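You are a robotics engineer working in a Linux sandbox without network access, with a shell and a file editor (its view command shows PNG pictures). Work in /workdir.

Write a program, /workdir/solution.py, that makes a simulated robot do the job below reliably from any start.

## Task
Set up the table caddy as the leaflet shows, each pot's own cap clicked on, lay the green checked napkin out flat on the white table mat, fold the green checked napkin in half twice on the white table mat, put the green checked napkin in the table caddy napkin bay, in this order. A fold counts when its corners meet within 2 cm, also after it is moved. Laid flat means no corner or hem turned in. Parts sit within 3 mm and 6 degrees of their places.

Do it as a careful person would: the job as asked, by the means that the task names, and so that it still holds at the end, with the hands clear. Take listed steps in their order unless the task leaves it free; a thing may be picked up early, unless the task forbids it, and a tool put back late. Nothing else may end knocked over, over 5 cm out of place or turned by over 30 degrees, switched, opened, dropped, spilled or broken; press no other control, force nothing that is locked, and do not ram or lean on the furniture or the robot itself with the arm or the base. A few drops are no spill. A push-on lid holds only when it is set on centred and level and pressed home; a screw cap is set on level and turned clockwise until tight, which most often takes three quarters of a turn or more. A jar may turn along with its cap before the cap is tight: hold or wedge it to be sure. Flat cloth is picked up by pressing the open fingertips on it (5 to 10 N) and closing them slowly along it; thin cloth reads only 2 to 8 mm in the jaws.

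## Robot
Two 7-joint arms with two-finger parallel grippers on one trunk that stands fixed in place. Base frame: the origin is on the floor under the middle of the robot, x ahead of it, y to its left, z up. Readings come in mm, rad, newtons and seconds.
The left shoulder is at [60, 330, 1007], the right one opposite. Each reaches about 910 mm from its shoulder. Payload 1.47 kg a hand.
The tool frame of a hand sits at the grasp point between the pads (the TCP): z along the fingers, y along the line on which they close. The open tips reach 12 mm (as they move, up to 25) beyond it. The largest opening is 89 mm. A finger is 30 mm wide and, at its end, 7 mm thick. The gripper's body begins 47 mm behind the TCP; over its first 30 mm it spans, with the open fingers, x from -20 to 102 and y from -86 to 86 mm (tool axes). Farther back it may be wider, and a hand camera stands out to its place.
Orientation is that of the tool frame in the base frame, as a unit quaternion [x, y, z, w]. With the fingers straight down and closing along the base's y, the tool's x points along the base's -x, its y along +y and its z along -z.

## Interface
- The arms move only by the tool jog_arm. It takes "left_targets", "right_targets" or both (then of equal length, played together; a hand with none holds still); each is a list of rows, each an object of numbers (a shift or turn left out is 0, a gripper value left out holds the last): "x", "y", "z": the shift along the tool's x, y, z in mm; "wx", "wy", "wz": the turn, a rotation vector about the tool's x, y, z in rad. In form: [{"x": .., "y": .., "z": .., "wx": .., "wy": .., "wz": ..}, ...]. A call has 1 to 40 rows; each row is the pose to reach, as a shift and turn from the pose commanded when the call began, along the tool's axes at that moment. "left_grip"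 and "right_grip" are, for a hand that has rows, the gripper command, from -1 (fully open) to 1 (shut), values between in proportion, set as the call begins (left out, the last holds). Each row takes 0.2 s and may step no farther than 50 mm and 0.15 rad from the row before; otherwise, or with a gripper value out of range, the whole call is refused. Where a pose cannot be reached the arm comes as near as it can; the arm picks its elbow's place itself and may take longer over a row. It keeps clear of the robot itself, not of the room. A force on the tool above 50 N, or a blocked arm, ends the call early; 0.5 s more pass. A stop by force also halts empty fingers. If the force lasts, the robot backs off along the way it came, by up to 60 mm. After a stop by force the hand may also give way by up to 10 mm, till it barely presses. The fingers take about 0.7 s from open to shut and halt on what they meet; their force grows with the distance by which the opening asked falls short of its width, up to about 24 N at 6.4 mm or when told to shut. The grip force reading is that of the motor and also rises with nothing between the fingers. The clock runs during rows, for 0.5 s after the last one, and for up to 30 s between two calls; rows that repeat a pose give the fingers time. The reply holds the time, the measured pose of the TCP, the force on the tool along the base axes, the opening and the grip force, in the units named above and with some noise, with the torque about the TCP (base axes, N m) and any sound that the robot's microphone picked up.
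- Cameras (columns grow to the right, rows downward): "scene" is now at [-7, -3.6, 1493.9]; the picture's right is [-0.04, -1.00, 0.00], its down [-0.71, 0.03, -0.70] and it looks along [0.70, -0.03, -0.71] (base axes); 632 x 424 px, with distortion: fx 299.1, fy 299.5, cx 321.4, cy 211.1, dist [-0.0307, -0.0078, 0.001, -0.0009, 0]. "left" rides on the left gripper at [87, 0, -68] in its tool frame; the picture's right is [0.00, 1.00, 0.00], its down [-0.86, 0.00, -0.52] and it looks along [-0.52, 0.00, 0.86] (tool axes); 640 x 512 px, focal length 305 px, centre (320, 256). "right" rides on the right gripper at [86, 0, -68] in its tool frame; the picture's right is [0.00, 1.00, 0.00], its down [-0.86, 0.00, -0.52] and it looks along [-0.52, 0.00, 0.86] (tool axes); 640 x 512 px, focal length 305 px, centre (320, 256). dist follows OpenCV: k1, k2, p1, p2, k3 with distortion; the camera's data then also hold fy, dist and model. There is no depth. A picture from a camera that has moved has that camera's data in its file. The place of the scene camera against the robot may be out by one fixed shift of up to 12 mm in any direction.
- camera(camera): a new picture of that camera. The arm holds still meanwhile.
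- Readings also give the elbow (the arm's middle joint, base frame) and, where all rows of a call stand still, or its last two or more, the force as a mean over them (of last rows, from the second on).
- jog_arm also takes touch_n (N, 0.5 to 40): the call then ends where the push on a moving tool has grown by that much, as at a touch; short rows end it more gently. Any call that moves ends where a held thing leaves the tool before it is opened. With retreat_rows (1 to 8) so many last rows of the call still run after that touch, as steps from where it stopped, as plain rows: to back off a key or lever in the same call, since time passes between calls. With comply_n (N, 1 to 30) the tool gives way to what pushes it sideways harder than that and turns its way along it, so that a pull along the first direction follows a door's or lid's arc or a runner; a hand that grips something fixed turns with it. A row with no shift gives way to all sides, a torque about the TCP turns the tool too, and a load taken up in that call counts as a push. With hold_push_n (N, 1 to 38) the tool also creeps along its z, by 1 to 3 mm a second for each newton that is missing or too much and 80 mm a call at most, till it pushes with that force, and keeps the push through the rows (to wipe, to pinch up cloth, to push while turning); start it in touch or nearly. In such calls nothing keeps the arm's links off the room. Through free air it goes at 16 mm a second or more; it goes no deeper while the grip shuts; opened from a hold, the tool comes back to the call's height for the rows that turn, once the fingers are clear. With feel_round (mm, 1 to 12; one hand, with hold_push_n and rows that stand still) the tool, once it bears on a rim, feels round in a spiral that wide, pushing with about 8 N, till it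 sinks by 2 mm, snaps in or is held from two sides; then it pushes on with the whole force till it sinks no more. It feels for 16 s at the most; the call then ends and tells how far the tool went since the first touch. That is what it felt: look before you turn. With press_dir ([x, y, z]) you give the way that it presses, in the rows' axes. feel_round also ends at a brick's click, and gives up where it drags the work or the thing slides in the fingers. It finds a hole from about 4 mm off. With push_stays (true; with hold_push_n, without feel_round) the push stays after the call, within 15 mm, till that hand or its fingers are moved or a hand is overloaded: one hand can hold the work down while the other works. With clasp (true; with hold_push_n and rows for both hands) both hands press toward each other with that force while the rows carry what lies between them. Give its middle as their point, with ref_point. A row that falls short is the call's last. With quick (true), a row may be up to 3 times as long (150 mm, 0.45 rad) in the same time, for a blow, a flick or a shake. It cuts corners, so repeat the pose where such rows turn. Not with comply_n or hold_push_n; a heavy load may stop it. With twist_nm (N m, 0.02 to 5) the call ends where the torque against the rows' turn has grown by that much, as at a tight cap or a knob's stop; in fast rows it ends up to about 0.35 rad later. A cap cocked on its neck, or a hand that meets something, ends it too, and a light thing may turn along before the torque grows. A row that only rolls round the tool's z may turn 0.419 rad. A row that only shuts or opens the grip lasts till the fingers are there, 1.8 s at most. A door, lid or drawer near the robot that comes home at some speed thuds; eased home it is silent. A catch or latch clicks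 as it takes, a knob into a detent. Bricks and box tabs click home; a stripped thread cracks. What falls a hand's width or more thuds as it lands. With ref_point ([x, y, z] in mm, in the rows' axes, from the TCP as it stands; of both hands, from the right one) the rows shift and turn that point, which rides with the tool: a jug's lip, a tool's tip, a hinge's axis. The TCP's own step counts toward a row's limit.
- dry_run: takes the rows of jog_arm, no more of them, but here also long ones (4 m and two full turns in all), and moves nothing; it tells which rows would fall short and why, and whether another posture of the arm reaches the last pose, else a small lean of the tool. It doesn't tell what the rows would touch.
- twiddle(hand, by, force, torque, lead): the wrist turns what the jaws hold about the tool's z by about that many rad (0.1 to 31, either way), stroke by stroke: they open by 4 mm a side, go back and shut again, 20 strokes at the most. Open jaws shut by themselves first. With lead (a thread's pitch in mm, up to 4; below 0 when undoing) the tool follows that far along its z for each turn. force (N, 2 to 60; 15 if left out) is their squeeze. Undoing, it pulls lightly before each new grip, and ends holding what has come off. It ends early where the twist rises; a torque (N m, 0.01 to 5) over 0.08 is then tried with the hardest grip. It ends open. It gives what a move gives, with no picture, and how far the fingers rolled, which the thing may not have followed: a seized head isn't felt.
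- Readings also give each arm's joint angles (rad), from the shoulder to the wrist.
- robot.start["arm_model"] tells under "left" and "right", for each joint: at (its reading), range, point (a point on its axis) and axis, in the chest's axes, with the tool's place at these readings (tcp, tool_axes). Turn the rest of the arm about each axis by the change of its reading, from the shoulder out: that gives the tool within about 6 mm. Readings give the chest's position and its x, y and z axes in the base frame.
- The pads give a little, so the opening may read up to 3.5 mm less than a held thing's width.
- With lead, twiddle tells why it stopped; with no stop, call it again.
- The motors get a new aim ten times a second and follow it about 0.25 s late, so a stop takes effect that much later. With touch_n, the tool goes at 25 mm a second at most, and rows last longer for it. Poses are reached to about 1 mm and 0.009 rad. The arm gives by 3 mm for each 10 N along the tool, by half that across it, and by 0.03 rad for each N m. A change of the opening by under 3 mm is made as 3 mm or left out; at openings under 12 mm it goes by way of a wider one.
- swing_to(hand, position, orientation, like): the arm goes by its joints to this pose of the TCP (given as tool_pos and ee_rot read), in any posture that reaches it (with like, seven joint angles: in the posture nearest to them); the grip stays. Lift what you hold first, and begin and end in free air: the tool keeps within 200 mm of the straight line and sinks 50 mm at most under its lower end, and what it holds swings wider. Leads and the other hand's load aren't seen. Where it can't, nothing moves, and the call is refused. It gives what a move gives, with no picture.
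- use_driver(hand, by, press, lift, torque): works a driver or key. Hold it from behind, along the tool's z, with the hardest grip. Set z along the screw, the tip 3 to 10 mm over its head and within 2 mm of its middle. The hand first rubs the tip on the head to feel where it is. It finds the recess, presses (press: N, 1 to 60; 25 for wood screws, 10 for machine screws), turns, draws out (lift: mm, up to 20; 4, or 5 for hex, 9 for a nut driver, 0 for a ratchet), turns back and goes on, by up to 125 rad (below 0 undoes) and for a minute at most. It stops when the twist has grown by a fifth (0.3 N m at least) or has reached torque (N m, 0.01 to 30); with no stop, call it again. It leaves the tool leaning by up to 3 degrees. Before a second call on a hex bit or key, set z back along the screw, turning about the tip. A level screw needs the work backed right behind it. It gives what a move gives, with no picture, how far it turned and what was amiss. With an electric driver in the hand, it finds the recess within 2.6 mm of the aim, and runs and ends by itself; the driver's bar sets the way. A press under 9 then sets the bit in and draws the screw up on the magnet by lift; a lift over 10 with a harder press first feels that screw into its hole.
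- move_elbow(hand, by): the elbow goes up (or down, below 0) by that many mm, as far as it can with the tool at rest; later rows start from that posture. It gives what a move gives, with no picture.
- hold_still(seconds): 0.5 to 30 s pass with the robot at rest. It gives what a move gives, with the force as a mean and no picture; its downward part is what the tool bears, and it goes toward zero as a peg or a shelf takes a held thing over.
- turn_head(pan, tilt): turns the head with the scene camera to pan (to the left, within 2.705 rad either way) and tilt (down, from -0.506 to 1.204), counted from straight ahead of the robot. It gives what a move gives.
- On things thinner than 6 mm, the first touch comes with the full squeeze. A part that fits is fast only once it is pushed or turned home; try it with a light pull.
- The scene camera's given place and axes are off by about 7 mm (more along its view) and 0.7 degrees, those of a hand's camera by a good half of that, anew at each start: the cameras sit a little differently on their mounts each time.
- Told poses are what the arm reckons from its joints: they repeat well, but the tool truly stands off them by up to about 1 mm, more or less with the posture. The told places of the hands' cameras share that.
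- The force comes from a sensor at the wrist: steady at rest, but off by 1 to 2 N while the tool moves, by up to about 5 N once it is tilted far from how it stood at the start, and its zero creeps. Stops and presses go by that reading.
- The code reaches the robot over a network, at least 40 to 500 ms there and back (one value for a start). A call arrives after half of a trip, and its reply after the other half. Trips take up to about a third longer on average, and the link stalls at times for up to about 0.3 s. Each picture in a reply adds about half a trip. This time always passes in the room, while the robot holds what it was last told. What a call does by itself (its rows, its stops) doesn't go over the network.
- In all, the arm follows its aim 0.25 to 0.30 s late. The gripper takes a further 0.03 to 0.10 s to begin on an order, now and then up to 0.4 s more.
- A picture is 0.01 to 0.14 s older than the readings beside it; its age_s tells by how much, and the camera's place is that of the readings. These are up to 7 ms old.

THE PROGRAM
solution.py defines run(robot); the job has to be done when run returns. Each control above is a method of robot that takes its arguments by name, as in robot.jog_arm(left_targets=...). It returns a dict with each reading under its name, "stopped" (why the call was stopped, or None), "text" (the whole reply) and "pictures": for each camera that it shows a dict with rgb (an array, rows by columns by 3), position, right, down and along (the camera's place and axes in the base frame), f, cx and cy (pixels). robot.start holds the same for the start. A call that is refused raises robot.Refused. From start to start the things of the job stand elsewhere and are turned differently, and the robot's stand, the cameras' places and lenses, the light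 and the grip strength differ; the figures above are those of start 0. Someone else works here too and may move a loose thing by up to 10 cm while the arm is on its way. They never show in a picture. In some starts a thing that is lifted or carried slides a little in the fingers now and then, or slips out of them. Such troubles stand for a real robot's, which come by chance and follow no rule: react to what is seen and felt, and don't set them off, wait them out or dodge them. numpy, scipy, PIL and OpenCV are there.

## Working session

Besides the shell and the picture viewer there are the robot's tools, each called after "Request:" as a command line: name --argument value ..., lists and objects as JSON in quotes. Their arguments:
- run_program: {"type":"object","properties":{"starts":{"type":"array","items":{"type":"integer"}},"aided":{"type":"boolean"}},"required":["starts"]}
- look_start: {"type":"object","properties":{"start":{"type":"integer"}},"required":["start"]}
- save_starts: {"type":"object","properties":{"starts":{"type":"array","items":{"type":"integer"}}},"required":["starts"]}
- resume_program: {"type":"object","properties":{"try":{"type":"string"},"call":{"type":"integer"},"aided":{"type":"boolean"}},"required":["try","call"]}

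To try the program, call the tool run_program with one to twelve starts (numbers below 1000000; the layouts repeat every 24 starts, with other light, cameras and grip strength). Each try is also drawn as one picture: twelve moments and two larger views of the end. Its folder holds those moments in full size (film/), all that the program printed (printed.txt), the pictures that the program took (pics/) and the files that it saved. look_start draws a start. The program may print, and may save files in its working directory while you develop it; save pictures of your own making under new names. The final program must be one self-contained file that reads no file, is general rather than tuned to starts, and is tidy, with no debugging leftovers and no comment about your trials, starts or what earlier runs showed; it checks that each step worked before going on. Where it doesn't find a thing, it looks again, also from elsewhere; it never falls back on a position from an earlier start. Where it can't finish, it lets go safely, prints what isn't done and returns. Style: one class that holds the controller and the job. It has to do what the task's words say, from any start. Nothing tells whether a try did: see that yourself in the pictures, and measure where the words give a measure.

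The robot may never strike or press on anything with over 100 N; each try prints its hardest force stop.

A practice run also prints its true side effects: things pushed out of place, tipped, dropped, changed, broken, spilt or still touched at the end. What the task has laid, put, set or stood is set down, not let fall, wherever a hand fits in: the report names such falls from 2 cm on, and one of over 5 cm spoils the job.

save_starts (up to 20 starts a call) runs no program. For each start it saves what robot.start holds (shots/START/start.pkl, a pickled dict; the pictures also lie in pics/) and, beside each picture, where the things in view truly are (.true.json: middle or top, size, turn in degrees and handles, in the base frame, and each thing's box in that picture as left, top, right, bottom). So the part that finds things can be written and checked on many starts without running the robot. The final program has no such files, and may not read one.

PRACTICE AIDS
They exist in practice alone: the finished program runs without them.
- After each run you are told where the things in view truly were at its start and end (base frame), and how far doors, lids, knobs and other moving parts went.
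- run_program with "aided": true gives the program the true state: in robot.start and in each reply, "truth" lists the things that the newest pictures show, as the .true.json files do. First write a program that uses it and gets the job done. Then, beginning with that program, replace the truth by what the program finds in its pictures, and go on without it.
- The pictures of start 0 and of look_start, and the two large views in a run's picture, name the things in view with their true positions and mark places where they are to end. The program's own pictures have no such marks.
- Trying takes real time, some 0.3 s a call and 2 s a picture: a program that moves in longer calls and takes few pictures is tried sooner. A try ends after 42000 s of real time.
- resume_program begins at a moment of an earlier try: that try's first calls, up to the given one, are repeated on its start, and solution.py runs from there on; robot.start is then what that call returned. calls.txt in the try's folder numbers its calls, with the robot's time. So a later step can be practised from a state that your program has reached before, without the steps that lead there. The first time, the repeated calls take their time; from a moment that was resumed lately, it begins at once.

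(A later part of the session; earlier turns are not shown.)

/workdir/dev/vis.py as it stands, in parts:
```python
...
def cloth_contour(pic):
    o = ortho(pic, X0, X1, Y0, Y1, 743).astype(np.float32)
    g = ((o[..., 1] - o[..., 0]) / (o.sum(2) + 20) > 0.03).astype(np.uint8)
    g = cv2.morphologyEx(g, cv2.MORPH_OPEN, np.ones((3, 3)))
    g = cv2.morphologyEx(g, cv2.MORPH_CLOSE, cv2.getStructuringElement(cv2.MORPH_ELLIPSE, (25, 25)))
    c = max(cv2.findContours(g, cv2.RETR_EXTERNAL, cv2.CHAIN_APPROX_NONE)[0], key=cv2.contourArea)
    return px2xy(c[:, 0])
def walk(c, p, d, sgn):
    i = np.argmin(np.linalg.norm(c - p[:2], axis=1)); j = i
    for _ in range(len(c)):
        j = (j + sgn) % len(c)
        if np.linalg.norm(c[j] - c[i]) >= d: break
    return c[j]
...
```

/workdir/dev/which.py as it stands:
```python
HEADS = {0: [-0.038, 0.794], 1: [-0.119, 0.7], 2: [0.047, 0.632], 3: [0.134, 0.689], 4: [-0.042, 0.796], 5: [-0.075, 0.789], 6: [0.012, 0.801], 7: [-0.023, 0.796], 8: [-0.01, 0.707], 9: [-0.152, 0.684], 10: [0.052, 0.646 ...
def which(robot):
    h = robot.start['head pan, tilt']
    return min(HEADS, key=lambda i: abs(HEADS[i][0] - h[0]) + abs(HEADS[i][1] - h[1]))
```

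View /workdir/view/a.png

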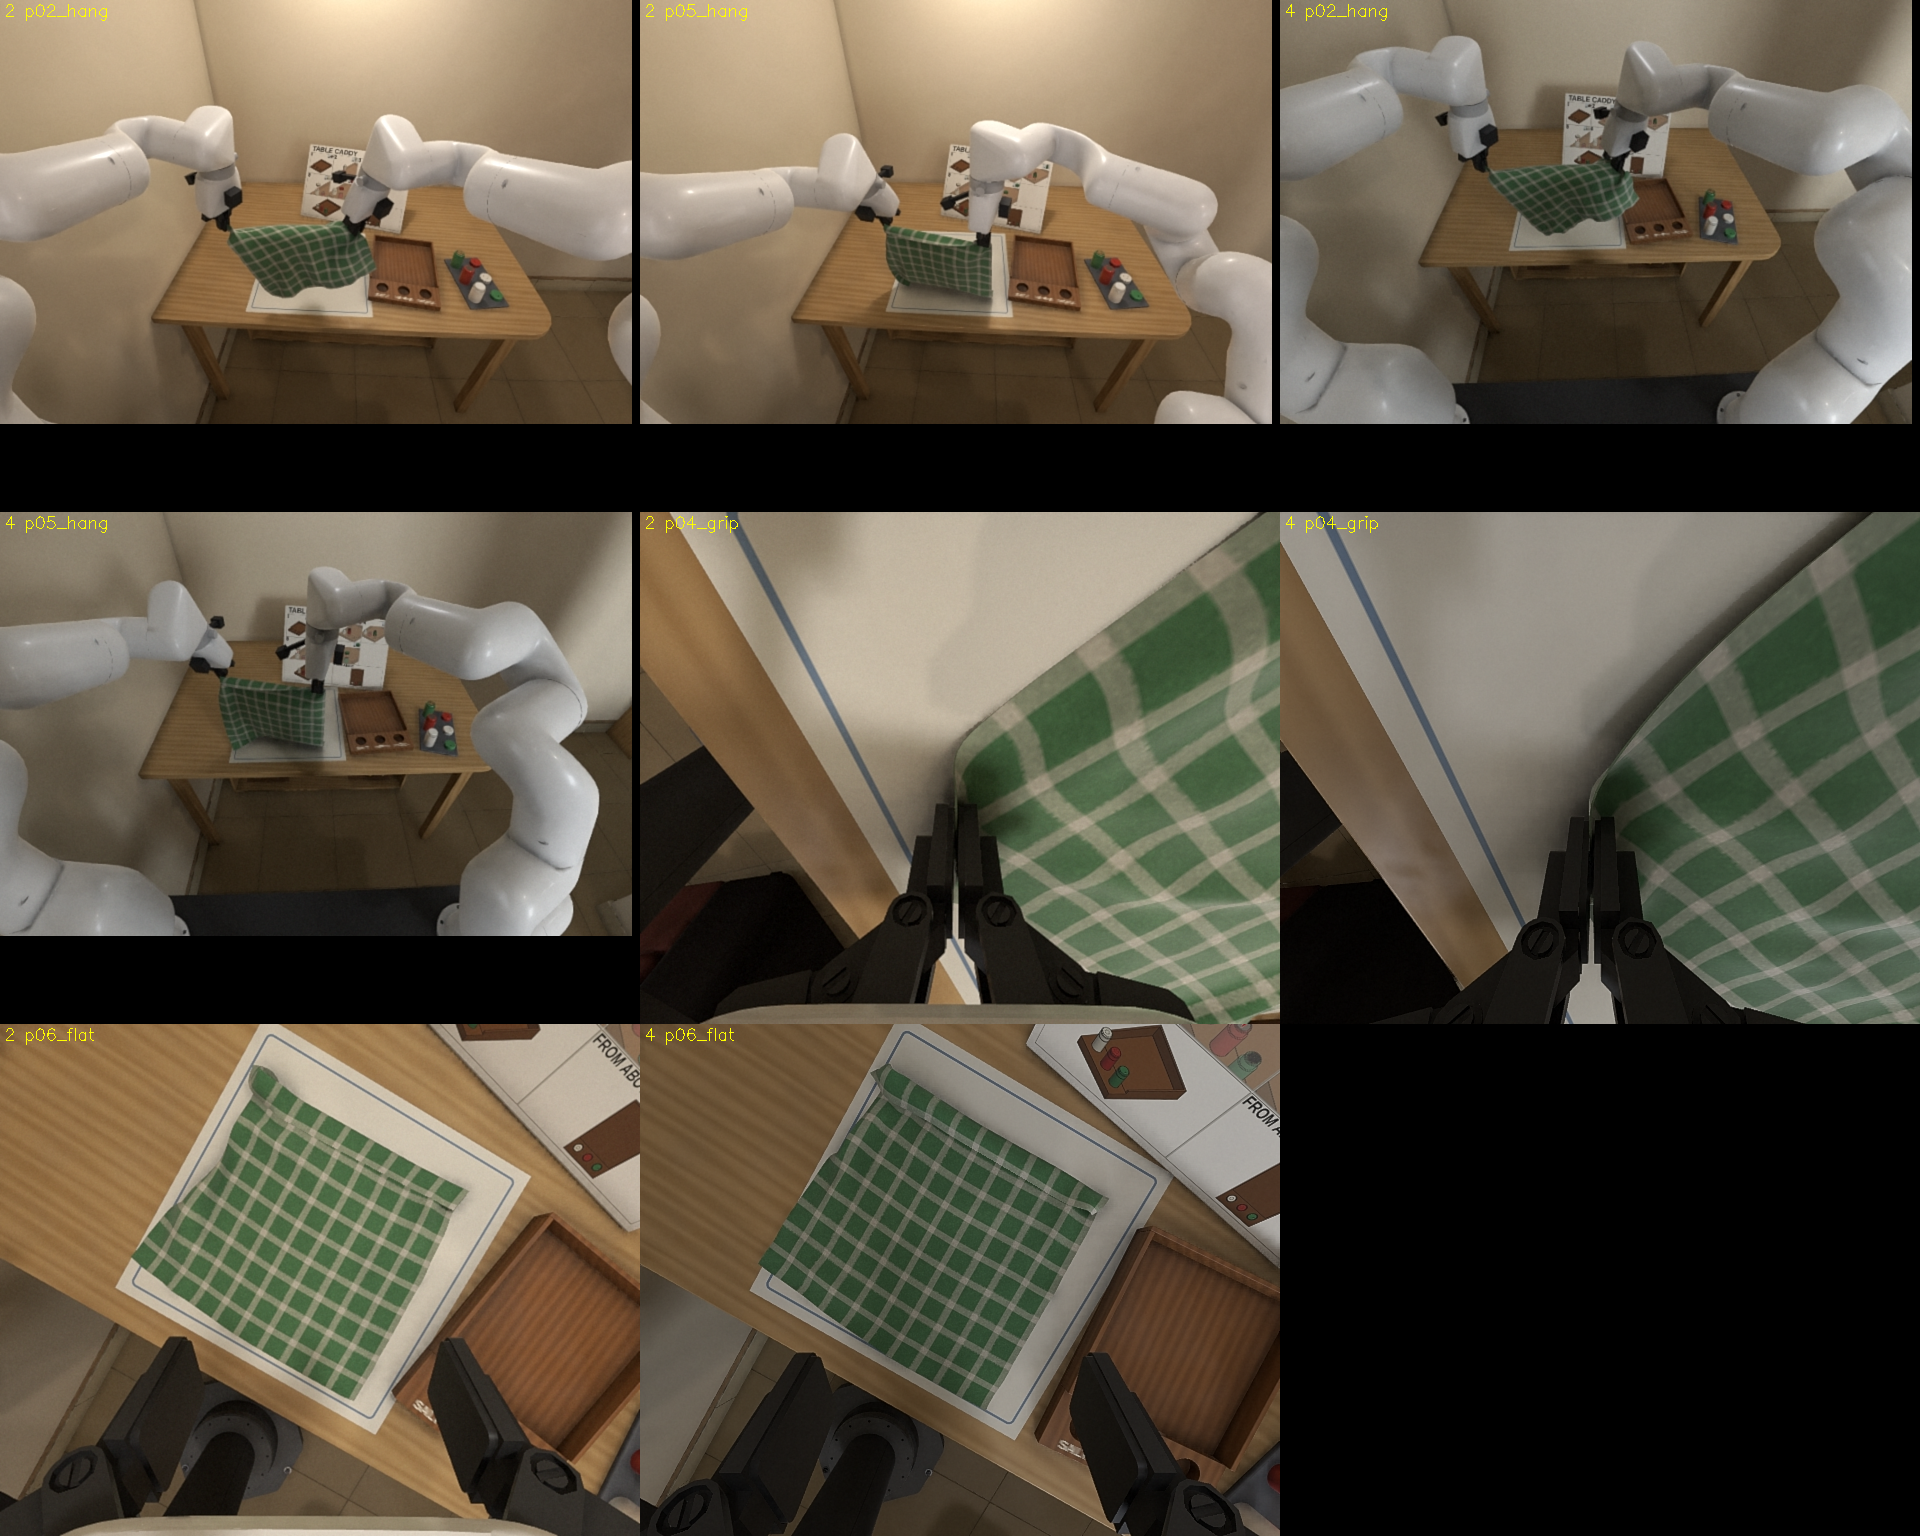

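```bash
cd /workdir; sed -n '8,100p' runs/008_start2/log.txt | cut -c1-175; grep -h '!' runs/008_start*/log.txt | head; python3 tools/multi.py 8_1_4 4 0.95 520,930,-170,330 mid flat
```

```text
touch t=30.8 (19s) r p=[701.6, 97.1, 766.7] F=[0.2, 0.0, 0.2] w=50.0 gf=0.1 q=[0.49, 1.21, 0.18, 0.82, -0.15, 0.87, -0.14] el=[313.0, -183.1, 1063.9]
shut t=34.6 (32s) r p=[701.9, 99.5, 768.8] F=[-0.9, 1.0, 6.7] w=10.8 gf=20.9 q=[0.5, 1.2, 0.18, 0.82, -0.15, 0.86, -0.13] el=[312.2, -182.0, 1064.0]
held t=36.4 (21s) r p=[700.8, 96.8, 771.9] F=[0.1, 0.4, -0.1] w=10.5 gf=20.5 q=[0.5, 1.19, 0.18, 0.83, -0.15, 0.87, -0.13] el=[312.0, -183.0, 1068.0]
up t=38.5 (30s) l p=[663.7, 367.9, 919.2] F=[0.4, 0.4, 0.0] w=2.0 gf=21.3 q=[-0.13, 0.43, 0.14, 1.64, -0.25, 1.0, 1.17] el=[229.0, 345.1, 1252.0]
up t=38.5 (30s) r p=[697.2, 115.3, 892.6] F=[0.3, 0.1, 0.0] w=10.5 gf=20.1 q=[0.57, 1.26, 0.18, 0.35, -0.14, 1.27, -0.13] el=[303.0, -163.0, 1047.0]
taut t=50.5 (44s) l p=[579.3, 283.4, 1058.0] F=[0.2, -3.6, 0.3] w=2.0 gf=21.6 q=[-0.04, 0.09, 0.21, 1.7, -0.19, 1.3, 1.26] el=[137.9, 321.9, 1294.0]
taut t=50.5 (44s) r p=[586.3, -45.4, 1053.3] F=[-0.2, 3.3, -0.3] w=10.8 gf=21.0 q=[0.32, 0.21, 0.17, 1.62, 0.05, 1.06, -0.3] el=[162.9, -287.1, 1283.0]
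L 301.8691769624716 d 320.79999999999995
   napkin [[568.0, 179.0, 792.0], [588.0, -109.0, 899.0], [655.0, 32.0, 938.0], [583.0, 300.0, 1025.0]] 0.25 1053.0
laid t=56.8 (76s) l p=[836.9, 249.5, 786.0] F=[0.6, -5.7, 0.2] w=2.5 gf=21.7 q=[0.05, 1.06, 0.08, 1.1, -0.04, 0.55, -0.07] el=[341.0, 312.0, 1104.0]
laid t=56.8 (76s) r p=[832.6, -73.3, 783.9] F=[-0.5, 5.9, 0.0] w=10.8 gf=20.9 q=[0.18, 1.16, 0.22, 1.03, -0.04, 0.37, -0.28] el=[343.0, -268.1, 1076.0]
   napkin [[568.0, 142.0, 741.0], [712.0, -114.0, 760.0], [871.0, 40.0, 741.0], [861.0, 256.0, 758.0]] 0.77 775.0
grasp right [585.3 137.1] (np.float64(3.2407544742752834), np.float64(74.04800453737263), 0) True
touch t=68.8 (23s) r p=[586.9, 135.1, 763.9] F=[0.5, -0.1, 0.7] w=50.0 gf=0.6 q=[0.6, 1.12, 0.25, 0.91, -0.26, 1.14, -0.46] el=[287.9, -157.2, 1087.9]
shut t=72.7 (51s) r p=[589.7, 135.6, 765.7] F=[1.6, -0.1, 7.2] w=1.5 gf=22.1 q=[0.6, 1.12, 0.26, 0.91, -0.26, 1.13, -0.46] el=[288.9, -158.0, 1088.9]
held t=73.7 (19s) r p=[587.5, 134.7, 771.0] F=[1.3, 0.4, -0.5] w=1.5 gf=21.6 q=[0.6, 1.11, 0.26, 0.91, -0.25, 1.15, -0.47] el=[288.0, -157.9, 1091.0]
   napkin [[588.0, 137.0, 752.0], [712.0, -114.0, 757.0], [871.0, 37.0, 743.0], [861.0, 256.0, 758.0]] 0.78 775.0
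up t=76.1 (35s) l p=[821.4, 246.7, 870.0] F=[-0.5, -0.3, -0.2] w=2.0 gf=21.7 q=[0.06, 0.86, 0.08, 1.21, -0.05, 0.65, -0.05] el=[316.1, 312.1, 1158.0]
up t=76.1 (35s) r p=[600.7, 141.7, 848.7] F=[0.2, 0.2, -0.1] w=1.5 gf=21.8 q=[0.68, 1.3, 0.24, 0.33, -0.23, 1.53, -0.53] el=[282.0, -133.9, 1037.2]
taut t=88.8 (47s) l p=[630.3, 244.8, 1029.5] F=[-0.9, -2.6, -0.5] w=2.0 gf=21.7 q=[0.04, 0.03, 0.1, 1.98, 0.0, 0.7, -0.03] el=[121.1, 321.8, 1298.2]
taut t=88.8 (47s) r p=[570.2, -14.9, 1025.1] F=[0.7, 2.5, -0.3] w=1.5 gf=21.9 q=[-0.19, 0.8, 1.3, 1.24, -0.76, 1.61, -0.34] el=[286.1, -323.1, 1200.9]
L 270 d 251.7
   napkin [[571.0, -13.0, 1006.0], [633.0, -55.0, 750.0], [643.0, 217.0, 741.0], [655.0, 246.0, 1003.0]] 0.25 1020.0
laid t=94.5 (83s) l p=[841.9, 215.6, 785.0] F=[0.6, -1.2, -0.6] w=2.0 gf=21.5 q=[-0.04, 1.17, 0.24, 0.93, 0.22, 0.69, -0.92] el=[349.9, 329.1, 1075.0]
laid t=94.5 (83s) r p=[839.8, -47.1, 783.0] F=[-0.1, 2.2, -0.5] w=1.5 gf=22.2 q=[-0.04, 1.5, 1.04, 0.7, -0.92, 0.69, -0.33] el=[356.0, -298.1, 1000.9]
   napkin [[838.0, -47.0, 748.0], [570.0, -65.0, 741.0], [589.0, 270.0, 741.0], [868.0, 252.0, 741.0]] 0.8 768.0
```

View /workdir/view/a.png

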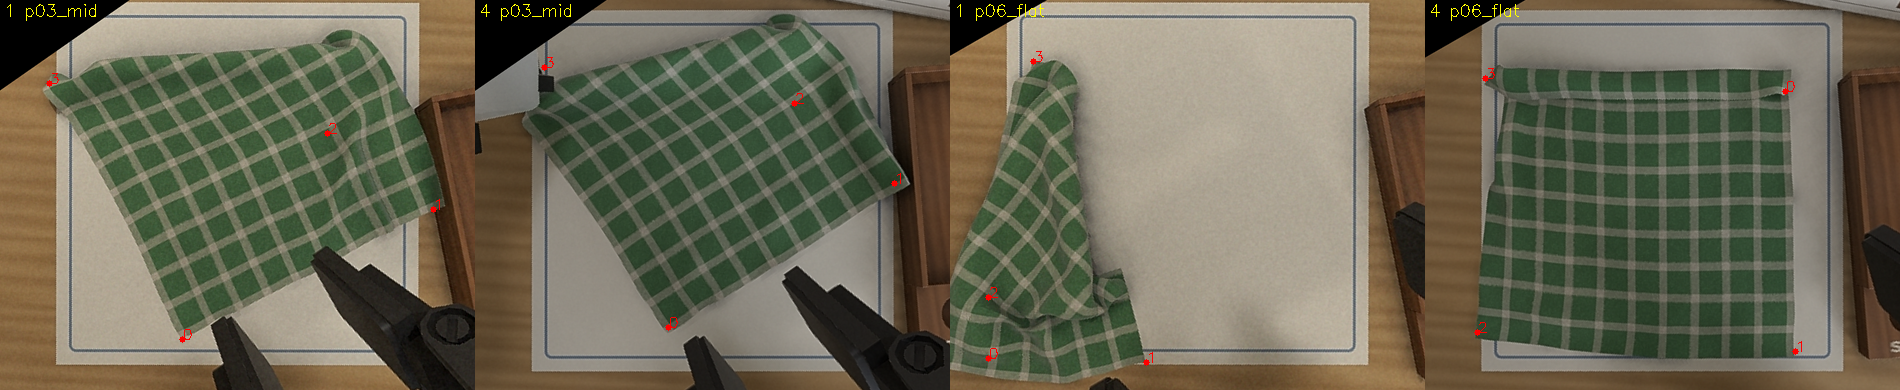

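```bash
cd /workdir; python3 tools/multi.py 8_1_4 2 2 540,920,-150,310 mid flat; python3 -c "
import cv2,numpy as np
a=cv2.imread('view/a.png'); h,w=a.shape[0]//2,a.shape[1]//2
cv2.imwrite('view/a.png',np.hstack([a[:h,:w],a[h:,w:]]))"; grep -c . runs/008_start2/calls.txt; cat runs/008_start2/calls.txt | sed -n 10,20p
```

```text
39
10 26.2 s camera
11 29.1 s jog_arm
12 30.8 s jog_arm
13 32.1 s jog_arm
14 34.6 s jog_arm
15 36.4 s jog_arm
16 38.5 s jog_arm
17 47.2 s jog_arm
18 50.5 s jog_arm
19 50.8 s camera
20 56.8 s jog_arm
```

View /workdir/view/a.png

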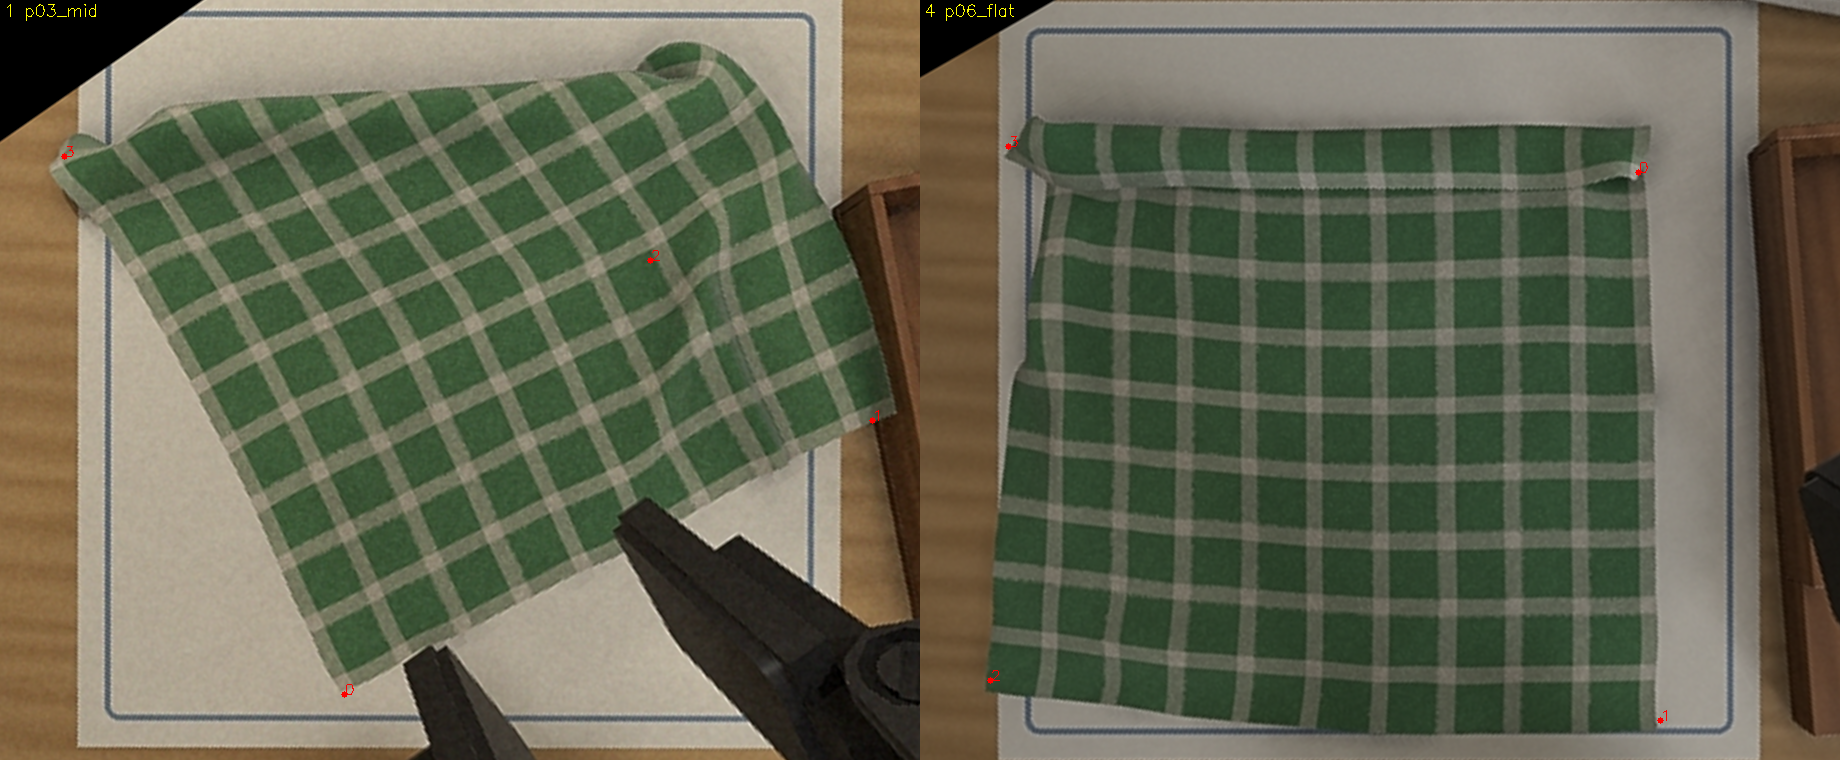

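```bash
cd /workdir
cat > dev/core.py <<'E'
import numpy as np, cv2, pickle, time
from scipy.spatial.transform import Rotation as Rot
LOG = open('log.txt', 'w')
def print(*a):
    LOG.write(' '.join(map(str, a)) + '\n'); LOG.flush()
np.set_printoptions(precision=1, suppress=True, linewidth=160, legacy='1.25')
DOWN = Rot.from_matrix([[1, 0, 0], [0, -1, 0], [0, 0, -1]])
SH = {'left': np.array([60, 330, 1007.]), 'right': np.array([60, -330, 1007.])}
TIP = 24.
def unit(v): v = np.asarray(v, float); return v / max(np.linalg.norm(v), 1e-9)
def deg(v): return np.degrees(np.arctan2(v[1], v[0]))
def vec(a): return np.array([np.cos(np.radians(a)), np.sin(np.radians(a))])
def wrap(a): return (a + 180) % 360 - 180
def az(h, p): return deg(np.asarray(p[:2]) - SH[h][:2])
def P(xy, z, yaw, lean=(0, 0)): return np.array([xy[0], xy[1], z, yaw, lean[0], lean[1]], float)
def rot(s): return Rot.from_rotvec(np.radians([s[5], -s[4], 0])) * Rot.from_euler('z', s[3], degrees=True) * DOWN
def wrist_span(h, s):
    z = rot(s).apply([0, 0, 1]); c = s[:3] - 271 * z - SH[h]
    return np.linalg.norm(c - 76 * unit(c - z * (c @ z)))
def within(h, s, span=605):
    """s leant outward as far as the arm needs"""
    r = vec(az(h, s)); c = s[:3] - SH[h]
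    top = 74 + np.degrees(np.arctan2(c[2], np.hypot(c[0], c[1])))
    s = s.copy()
    while wrist_span(h, s) > span and s[4:] @ r < top: s[4:] += 0.5 * r
    return s

class Base:
    def __init__(s, robot):
        s.r = robot; s.last = robot.start; s.n = 0; s.dt = 0
    def pose(s, h):
        return np.array(s.last[h + '_tool_pos'], float), Rot.from_quat(s.last[h + '_ee_rot'])
    def at(s, h):
        p, R = s.pose(h); z = R.apply([0, 0, 1])
        lean = unit(z[:2]) * np.degrees(np.arccos(np.clip(-z[2], -1, 1)))
        x = (Rot.from_rotvec(np.radians([lean[1], -lean[0], 0])).inv() * R).apply([1, 0, 0])
        t = p + TIP * z; a = az(h, t)
        return P(t, t[2], a + wrap(deg(x) - a), lean)
    def call(s, name, **k):
        t = time.time()
        r = getattr(s.r, name)(**k)
        s.last = {**s.last, **r}; s.reply = r; s.dt = time.time() - t
        for l in r['text'].split('\n'):
            if l != 'taken' and not l.startswith(('time', 'left_', 'right_', 'chest', 'head', 'left joints', 'right joints', 'stops so')): print('   !', l[:200])
        return r
    def show(s, tag, *hs):
        L = s.last
        for h in hs:
            print(f"{tag} t={L['time']} {h[0]} {s.at(h).round(0).astype(int).tolist()} F={L[h+'_force']} w={L[h+'_grip_width']} gf={L[h+'_grip_force']} q={np.round(L[h+'_joint angles'],2).tolist()} el={L[h+'_elbow']}")
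    def go(s, paths, grip={}, step=45., turn=0.14, wait=0, span=605, **k):
        hs = list(paths); n = max(len(v) for v in paths.values())
        way = {h: [s.at(h)] + list(paths[h]) + [paths[h][-1]] * (n - len(paths[h])) for h in hs}
        tcp = lambda q: (q[:3] - TIP * rot(q).apply([0, 0, 1]), rot(q))
        rows = []
        for i in range(n):
            ends = {h: (way[h][i] if i == 0 else within(h, way[h][i], span), within(h, way[h][i + 1], span)) for h in hs}
            m = 1
            while True:
                seg = [{h: tcp(within(h, a + (b - a) * j / m, span + 15) if 0 < j < m else (a, b)[j > 0]) for h, (a, b) in ends.items()} for j in range(m + 1)]
                big = max(max(np.linalg.norm(v[h][0] - u[h][0]) / step, (u[h][1].inv() * v[h][1]).magnitude() / turn) for u, v in zip(seg, seg[1:]) for h in hs)
                if big <= 1: break
                m = max(m + 1, int(m * big))
            rows += seg[1:]
        rows = [{h: s.pose(h) for h in hs}] * wait + rows
        while rows:
            a = {}
            for h in hs:
                p0, R0 = s.pose(h)
                a[h + '_targets'] = [dict(zip(('x', 'y', 'z', 'wx', 'wy', 'wz'), map(float, (*R0.inv().apply(r[h][0] - p0), *(R0.inv() * r[h][1]).as_rotvec())))) for r in rows[:40]]
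                if h in grip: a[h + '_grip'] = 1 - 2 * grip[h] / 89
            r = s.call('jog_arm', **a, **k); rows = rows[40:]
            if r['stopped']: break
        return r
    def nudge(s, shifts, n=1, grip={}, **k):
        a = {}
        for h, d in shifts.items():
            v = s.pose(h)[1].inv().apply(d)
            a[h + '_targets'] = [dict(zip('xyz', map(float, v * (i + 1) / n))) for i in range(n)]
            if h in grip: a[h + '_grip'] = 1 - 2 * grip[h] / 89
        return s.call('jog_arm', **a, **k)
    def swing(s, h, q):
        q = within(h, q); R = rot(q); sg = -1 if h == 'left' else 1
        return s.call('swing_to', hand=h, position=(q[:3] - TIP * R.apply([0, 0, 1])).tolist(), orientation=R.as_quat().tolist(),
                      like=[np.radians(az(h, q)) * sg, 0.4, 0, 1.4, 0, 1.0, np.radians(wrap(q[3] - az(h, q))) * -sg])
    def look(s, cam, name=None):
        r = s.call('camera', camera=cam)
        pic = r['pictures'][cam]
        s.n += 1
        pickle.dump({'pic': pic, 'truth': r.get('truth'), 'read': {k:v for k,v in s.last.items() if k not in ('pictures','truth','text')}}, open(f'p{s.n:02d}_{name or cam}.pkl', 'wb'))
        for t in r.get('truth') or []:
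            if t['name'] == 'green checked napkin': print('   napkin', name, t['own_corners'], t['lies_open'], t['top_z'])
        return pic
    def truth(s, name):
        for t in s.last.get('truth') or []:
            if t['name'] == name: return t
    def pinch_pose(s, h, xy, yaw):
        q = P(xy, 741, yaw)
        for t in range(0, 50):
            q[4:] = t * vec(yaw)
            if wrist_span(h, q) < 612: break
        else: q[4:] = 0
        return q
    def pinch(s, spec, w=50, plain=False, layers=1):
        dip = {h: 15 * np.sin(np.radians(np.hypot(*q[4:]))) for h, q in spec.items()}
        s.go({h: [q + [0, 0, 70, 0, 0, 0], q + [0, 0, dip[h] + 9 + 3 * layers, 0, 0, 0]] for h, q in spec.items()}, {h: w for h in spec}, step=48, span=640)
        for h in spec:
            s.nudge({h: [0, 0, -30]}, touch_n=4); s.show('touch', h)
            if not plain:
                d = s.pose(h)[1].inv().apply([0, 0, -1]).tolist()
                s.nudge({h: [0, 0, 0]}, 3, hold_push_n=7, press_dir=d)
                s.nudge({h: [0, 0, 0]}, 4, {h: 0}, hold_push_n=7, press_dir=d); s.show('shut', h)
        if plain:
            s.nudge({h: [0, 0, -1.5] for h in spec}, 1); s.show('press', *spec)
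            s.nudge({h: [0, 0, 1] for h in spec}, 1, {h: w / 2 for h in spec}); s.show('half', *spec)
            s.nudge({h: [0, 0, 0] for h in spec}, 2, {h: 0 for h in spec}); s.show('shut', *spec)
        s.nudge({h: [0, 0, 15] for h in spec}); s.show('held', *spec)
    def stretch(s, most):
        l, r = s.at('left'), s.at('right'); u = unit(l[:3] - r[:3]); d = np.linalg.norm(l[:3] - r[:3])
        e = (most - d) / 2
        s.nudge({'left': u * e, 'right': -u * e}, max(1, int(e / 5)), touch_n=3); s.show('taut', 'left', 'right')
        return np.linalg.norm(s.at('left')[:3] - s.at('right')[:3])
E
sed -i '/^def unit/,$d' dev/vis.py
cat > dev/e6.py <<'E'
def U(q, dz): return q + [0, 0, dz, 0, 0, 0]
def run(robot):
    b = Base(robot); k = which(robot)
    plain = k % 2 == 1
    N = 'green checked napkin'
    b.swing('left', P((760, 320), 870, 0))
    b.swing('right', P((480, -330), 1000, 0))
    # A: across the left hem
    A = np.array([834, 322.]); hem = vec(172); inw = vec(262)
    b.pinch({'left': b.pinch_pose('left', A + 17 * hem + 10 * inw, -8)}, 50, plain)
    q = b.at('left')
    b.go({'left': [P((780, 290), 900, q[3]), P((660, -70), 1180, 65), P((660, -40), 1140, 65), P((660, 100), 1080, 65), P((660, 375), 770, 60)]}); b.show('kite', 'left')
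    b.go({'right': [P((660, 60), 960, 35, 28 * vec(35))]}, step=48)
    c = cloth_contour(b.look('right', 'kite'))
    C = np.array(b.truth(N)['own_corners'][1])
    sgn = max((1, -1), key=lambda s: walk(c, C, 70, s)[0])
    t = unit(walk(c, C, 90, sgn) - walk(c, C, 20, sgn)); n = np.array([-t[1], t[0]]); n *= np.sign(n @ (c.mean(0) - C[:2]))
    ln = 90
    while ln < 200 and abs((walk(c, C, ln + 10, sgn) - walk(c, C, 50, sgn)) @ n) < 12: ln += 10
    s = max(80, ln - 35)
    p = walk(c, C, s, sgn) + 12 * n
    print('C', C, 'P', p, 'n', n, 'hem', ln)
    b.pinch({'right': b.pinch_pose('right', p, deg(t))}, 50, plain)
    l, r = b.at('left'), b.at('right')
    def pair(x, z, ym, d, yl, yr, lean=(0, 0)): return P((x, ym + d / 2), z, yl, lean), P((x, ym - d / 2), z, yr, lean)
    def both(W, **kw): return b.go({'left': [w[0] for w in W], 'right': [w[1] for w in W]}, **kw)
    both([(U(l, 120) - [20, 0, 0, 0, 0, 0], U(r, 120) - [40, 0, 0, 0, 0, 0]), pair(570, 1070, 150, 290, 30, 10)])
    d = b.stretch(420) - 8; print('L', d)
    both([pair(470, 1070, 150, d, 30, 10), pair(480, 970, 150, d, 30, 10), pair(600, 890, 150, d, 30, 10), pair(790, 790, 150, d, 30, 10), pair(850, 760, 150, d, 30, 10)], step=38); b.show('mid', 'left', 'right')
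    r = b.at('right')
    b.go({'right': [r + [-25, -10, 60, 0, 0, 0], P((680, 100), 980, 35, 28 * vec(35))]}, {'right': 40}, wait=2, step=48)
    c = cloth_contour(b.look('right', 'mid'))
    K = np.array(b.truth(N)['own_corners'])
    A = K[3]; D = min(K[[0, 2]], key=lambda q: q[0])[:2]
    e = sorted([unit(walk(c, D, 110, s) - walk(c, D, 20, s)) for s in (1, -1)], key=lambda v: -v[1])
    hem = e[0]; inw = np.array([hem[1], -hem[0]])
    print('D', D, deg(hem))
    ins = (10, 10, 4, 4)[k % 4]
    b.pinch({'right': b.pinch_pose('right', D + 17 * hem + ins * inw, deg(hem))}, 50, plain)
    b.look('right', 'grip')
    l, r = b.at('left'), b.at('right')
    both([(U(l, 150) - [60, 20, 0, 0, 0, 0], U(r, 150) + [20, -60, 0, 0, 0, 0]), pair(650, 1085, 95, 270, 90, 90)])
    d = b.stretch(350) - 5; print('L', d)
    b.look('scene', 'hang')
    pr = lambda x, z, lean=(0, 0): pair(x, z, 95, d, 90, 90, lean)
    both([pr(915, 1085)], step=35); b.show('far', 'left', 'right')
    b.look('scene', 'far')
    ln = (35, 0)
    both([pr(912, 1060), pr(870, 1010), pr(640, 790, ln), pr(585, 752, ln)], step=30); b.show('laid', 'left', 'right')
    b.look('scene', 'laid')
    both([pr(545, 790, ln), pr(520, 870, ln)], grip={'left': 16, 'right': 16}, wait=2, step=25)
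    both([(P((560, 330), 980, 0), P((700, 50), 1000, 30, 28 * vec(30)))], grip={'right': 89}, step=48)
    b.look('right', 'flat')
    # fold 1
    K = np.array(b.truth(N)['own_corners'])[:, :2]
    o = np.argsort(K[:, 0]); nl, nr = sorted(o[:2], key=lambda i: -K[i, 1]); fl, fr = sorted(o[2:], key=lambda i: -K[i, 1])
    hem = unit(K[nl] - K[nr]); inw = np.array([hem[1], -hem[0]])
    b.pinch({'left': b.pinch_pose('left', K[nl] - 17 * hem + ins * inw, deg(hem)), 'right': b.pinch_pose('right', K[nr] + 17 * hem + ins * inw, deg(hem))}, 50, plain)
    l, r = b.at('left'), b.at('right'); d = np.linalg.norm(l[:2] - r[:2]) - 2; ym = (l[1] + r[1]) / 2
    pr = lambda x, z, lean=(0, 0): pair(x, z, ym, d, 90, 90, lean)
    both([pr(520, 780), pr(425, 800)], step=30)
    b.look('scene', 'drag')
    K = np.array(b.truth(N)['own_corners'])[:, :2]
    xe = (K[fl, 0] + K[fr, 0]) / 2; ym = (K[fl, 1] + K[fr, 1]) / 2; xf = xe - 170
    tab = 25; rad = 170 - tab
    W = [pr(xf + rad * np.cos(a), 745 + rad * 0.92 * np.sin(a)) for a in np.radians([135, 110, 90, 70, 50, 30, 15])] + [pr(xe - tab, 752)]
    both(W, step=30, span=630); b.show('over', 'left', 'right')
    b.look('scene', 'over')
    sw = (45, 45, 45, 45, 30, 30, 30, 30, 0, 0, 0, 0)[k % 12]
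    both([pr(xe - tab + sw, 751), pr(xe - tab + sw, 850)], grip={'left': 14, 'right': 14}, wait=2, step=15 if sw else 30, span=630)
    both([(P((560, 330), 980, 0), P((640, 70), 980, 30, 28 * vec(30)))], grip={'right': 89}, step=48)
    b.look('right', 'fold')
E
cat dev/core.py dev/which.py dev/vis.py dev/e6.py > solution.py; python3 -c "
exec(open('solution.py').read().replace(\"open('log.txt', 'w')\",\"open('/dev/stdout','w')\"))
for h,p in (('right',P((915,-55),1085,90)),('left',P((915,245),1085,90)),('right',P((850,-30),760,10)),('left',P((660,-70),1180,65))):
    q=within(h,p); print(q,wrist_span(h,q))
"
```

```text
  75.2   24.2] 620.0679860323487
[ 915.   245.  1085.    90.    59.7   -5.9] 604.8288200213966
[850.  -30.  760.   10.   45.3  17.2] 604.643335953246
[ 660.   -70.  1180.    65.    30.8  -20.5] 604.5276177486618
```

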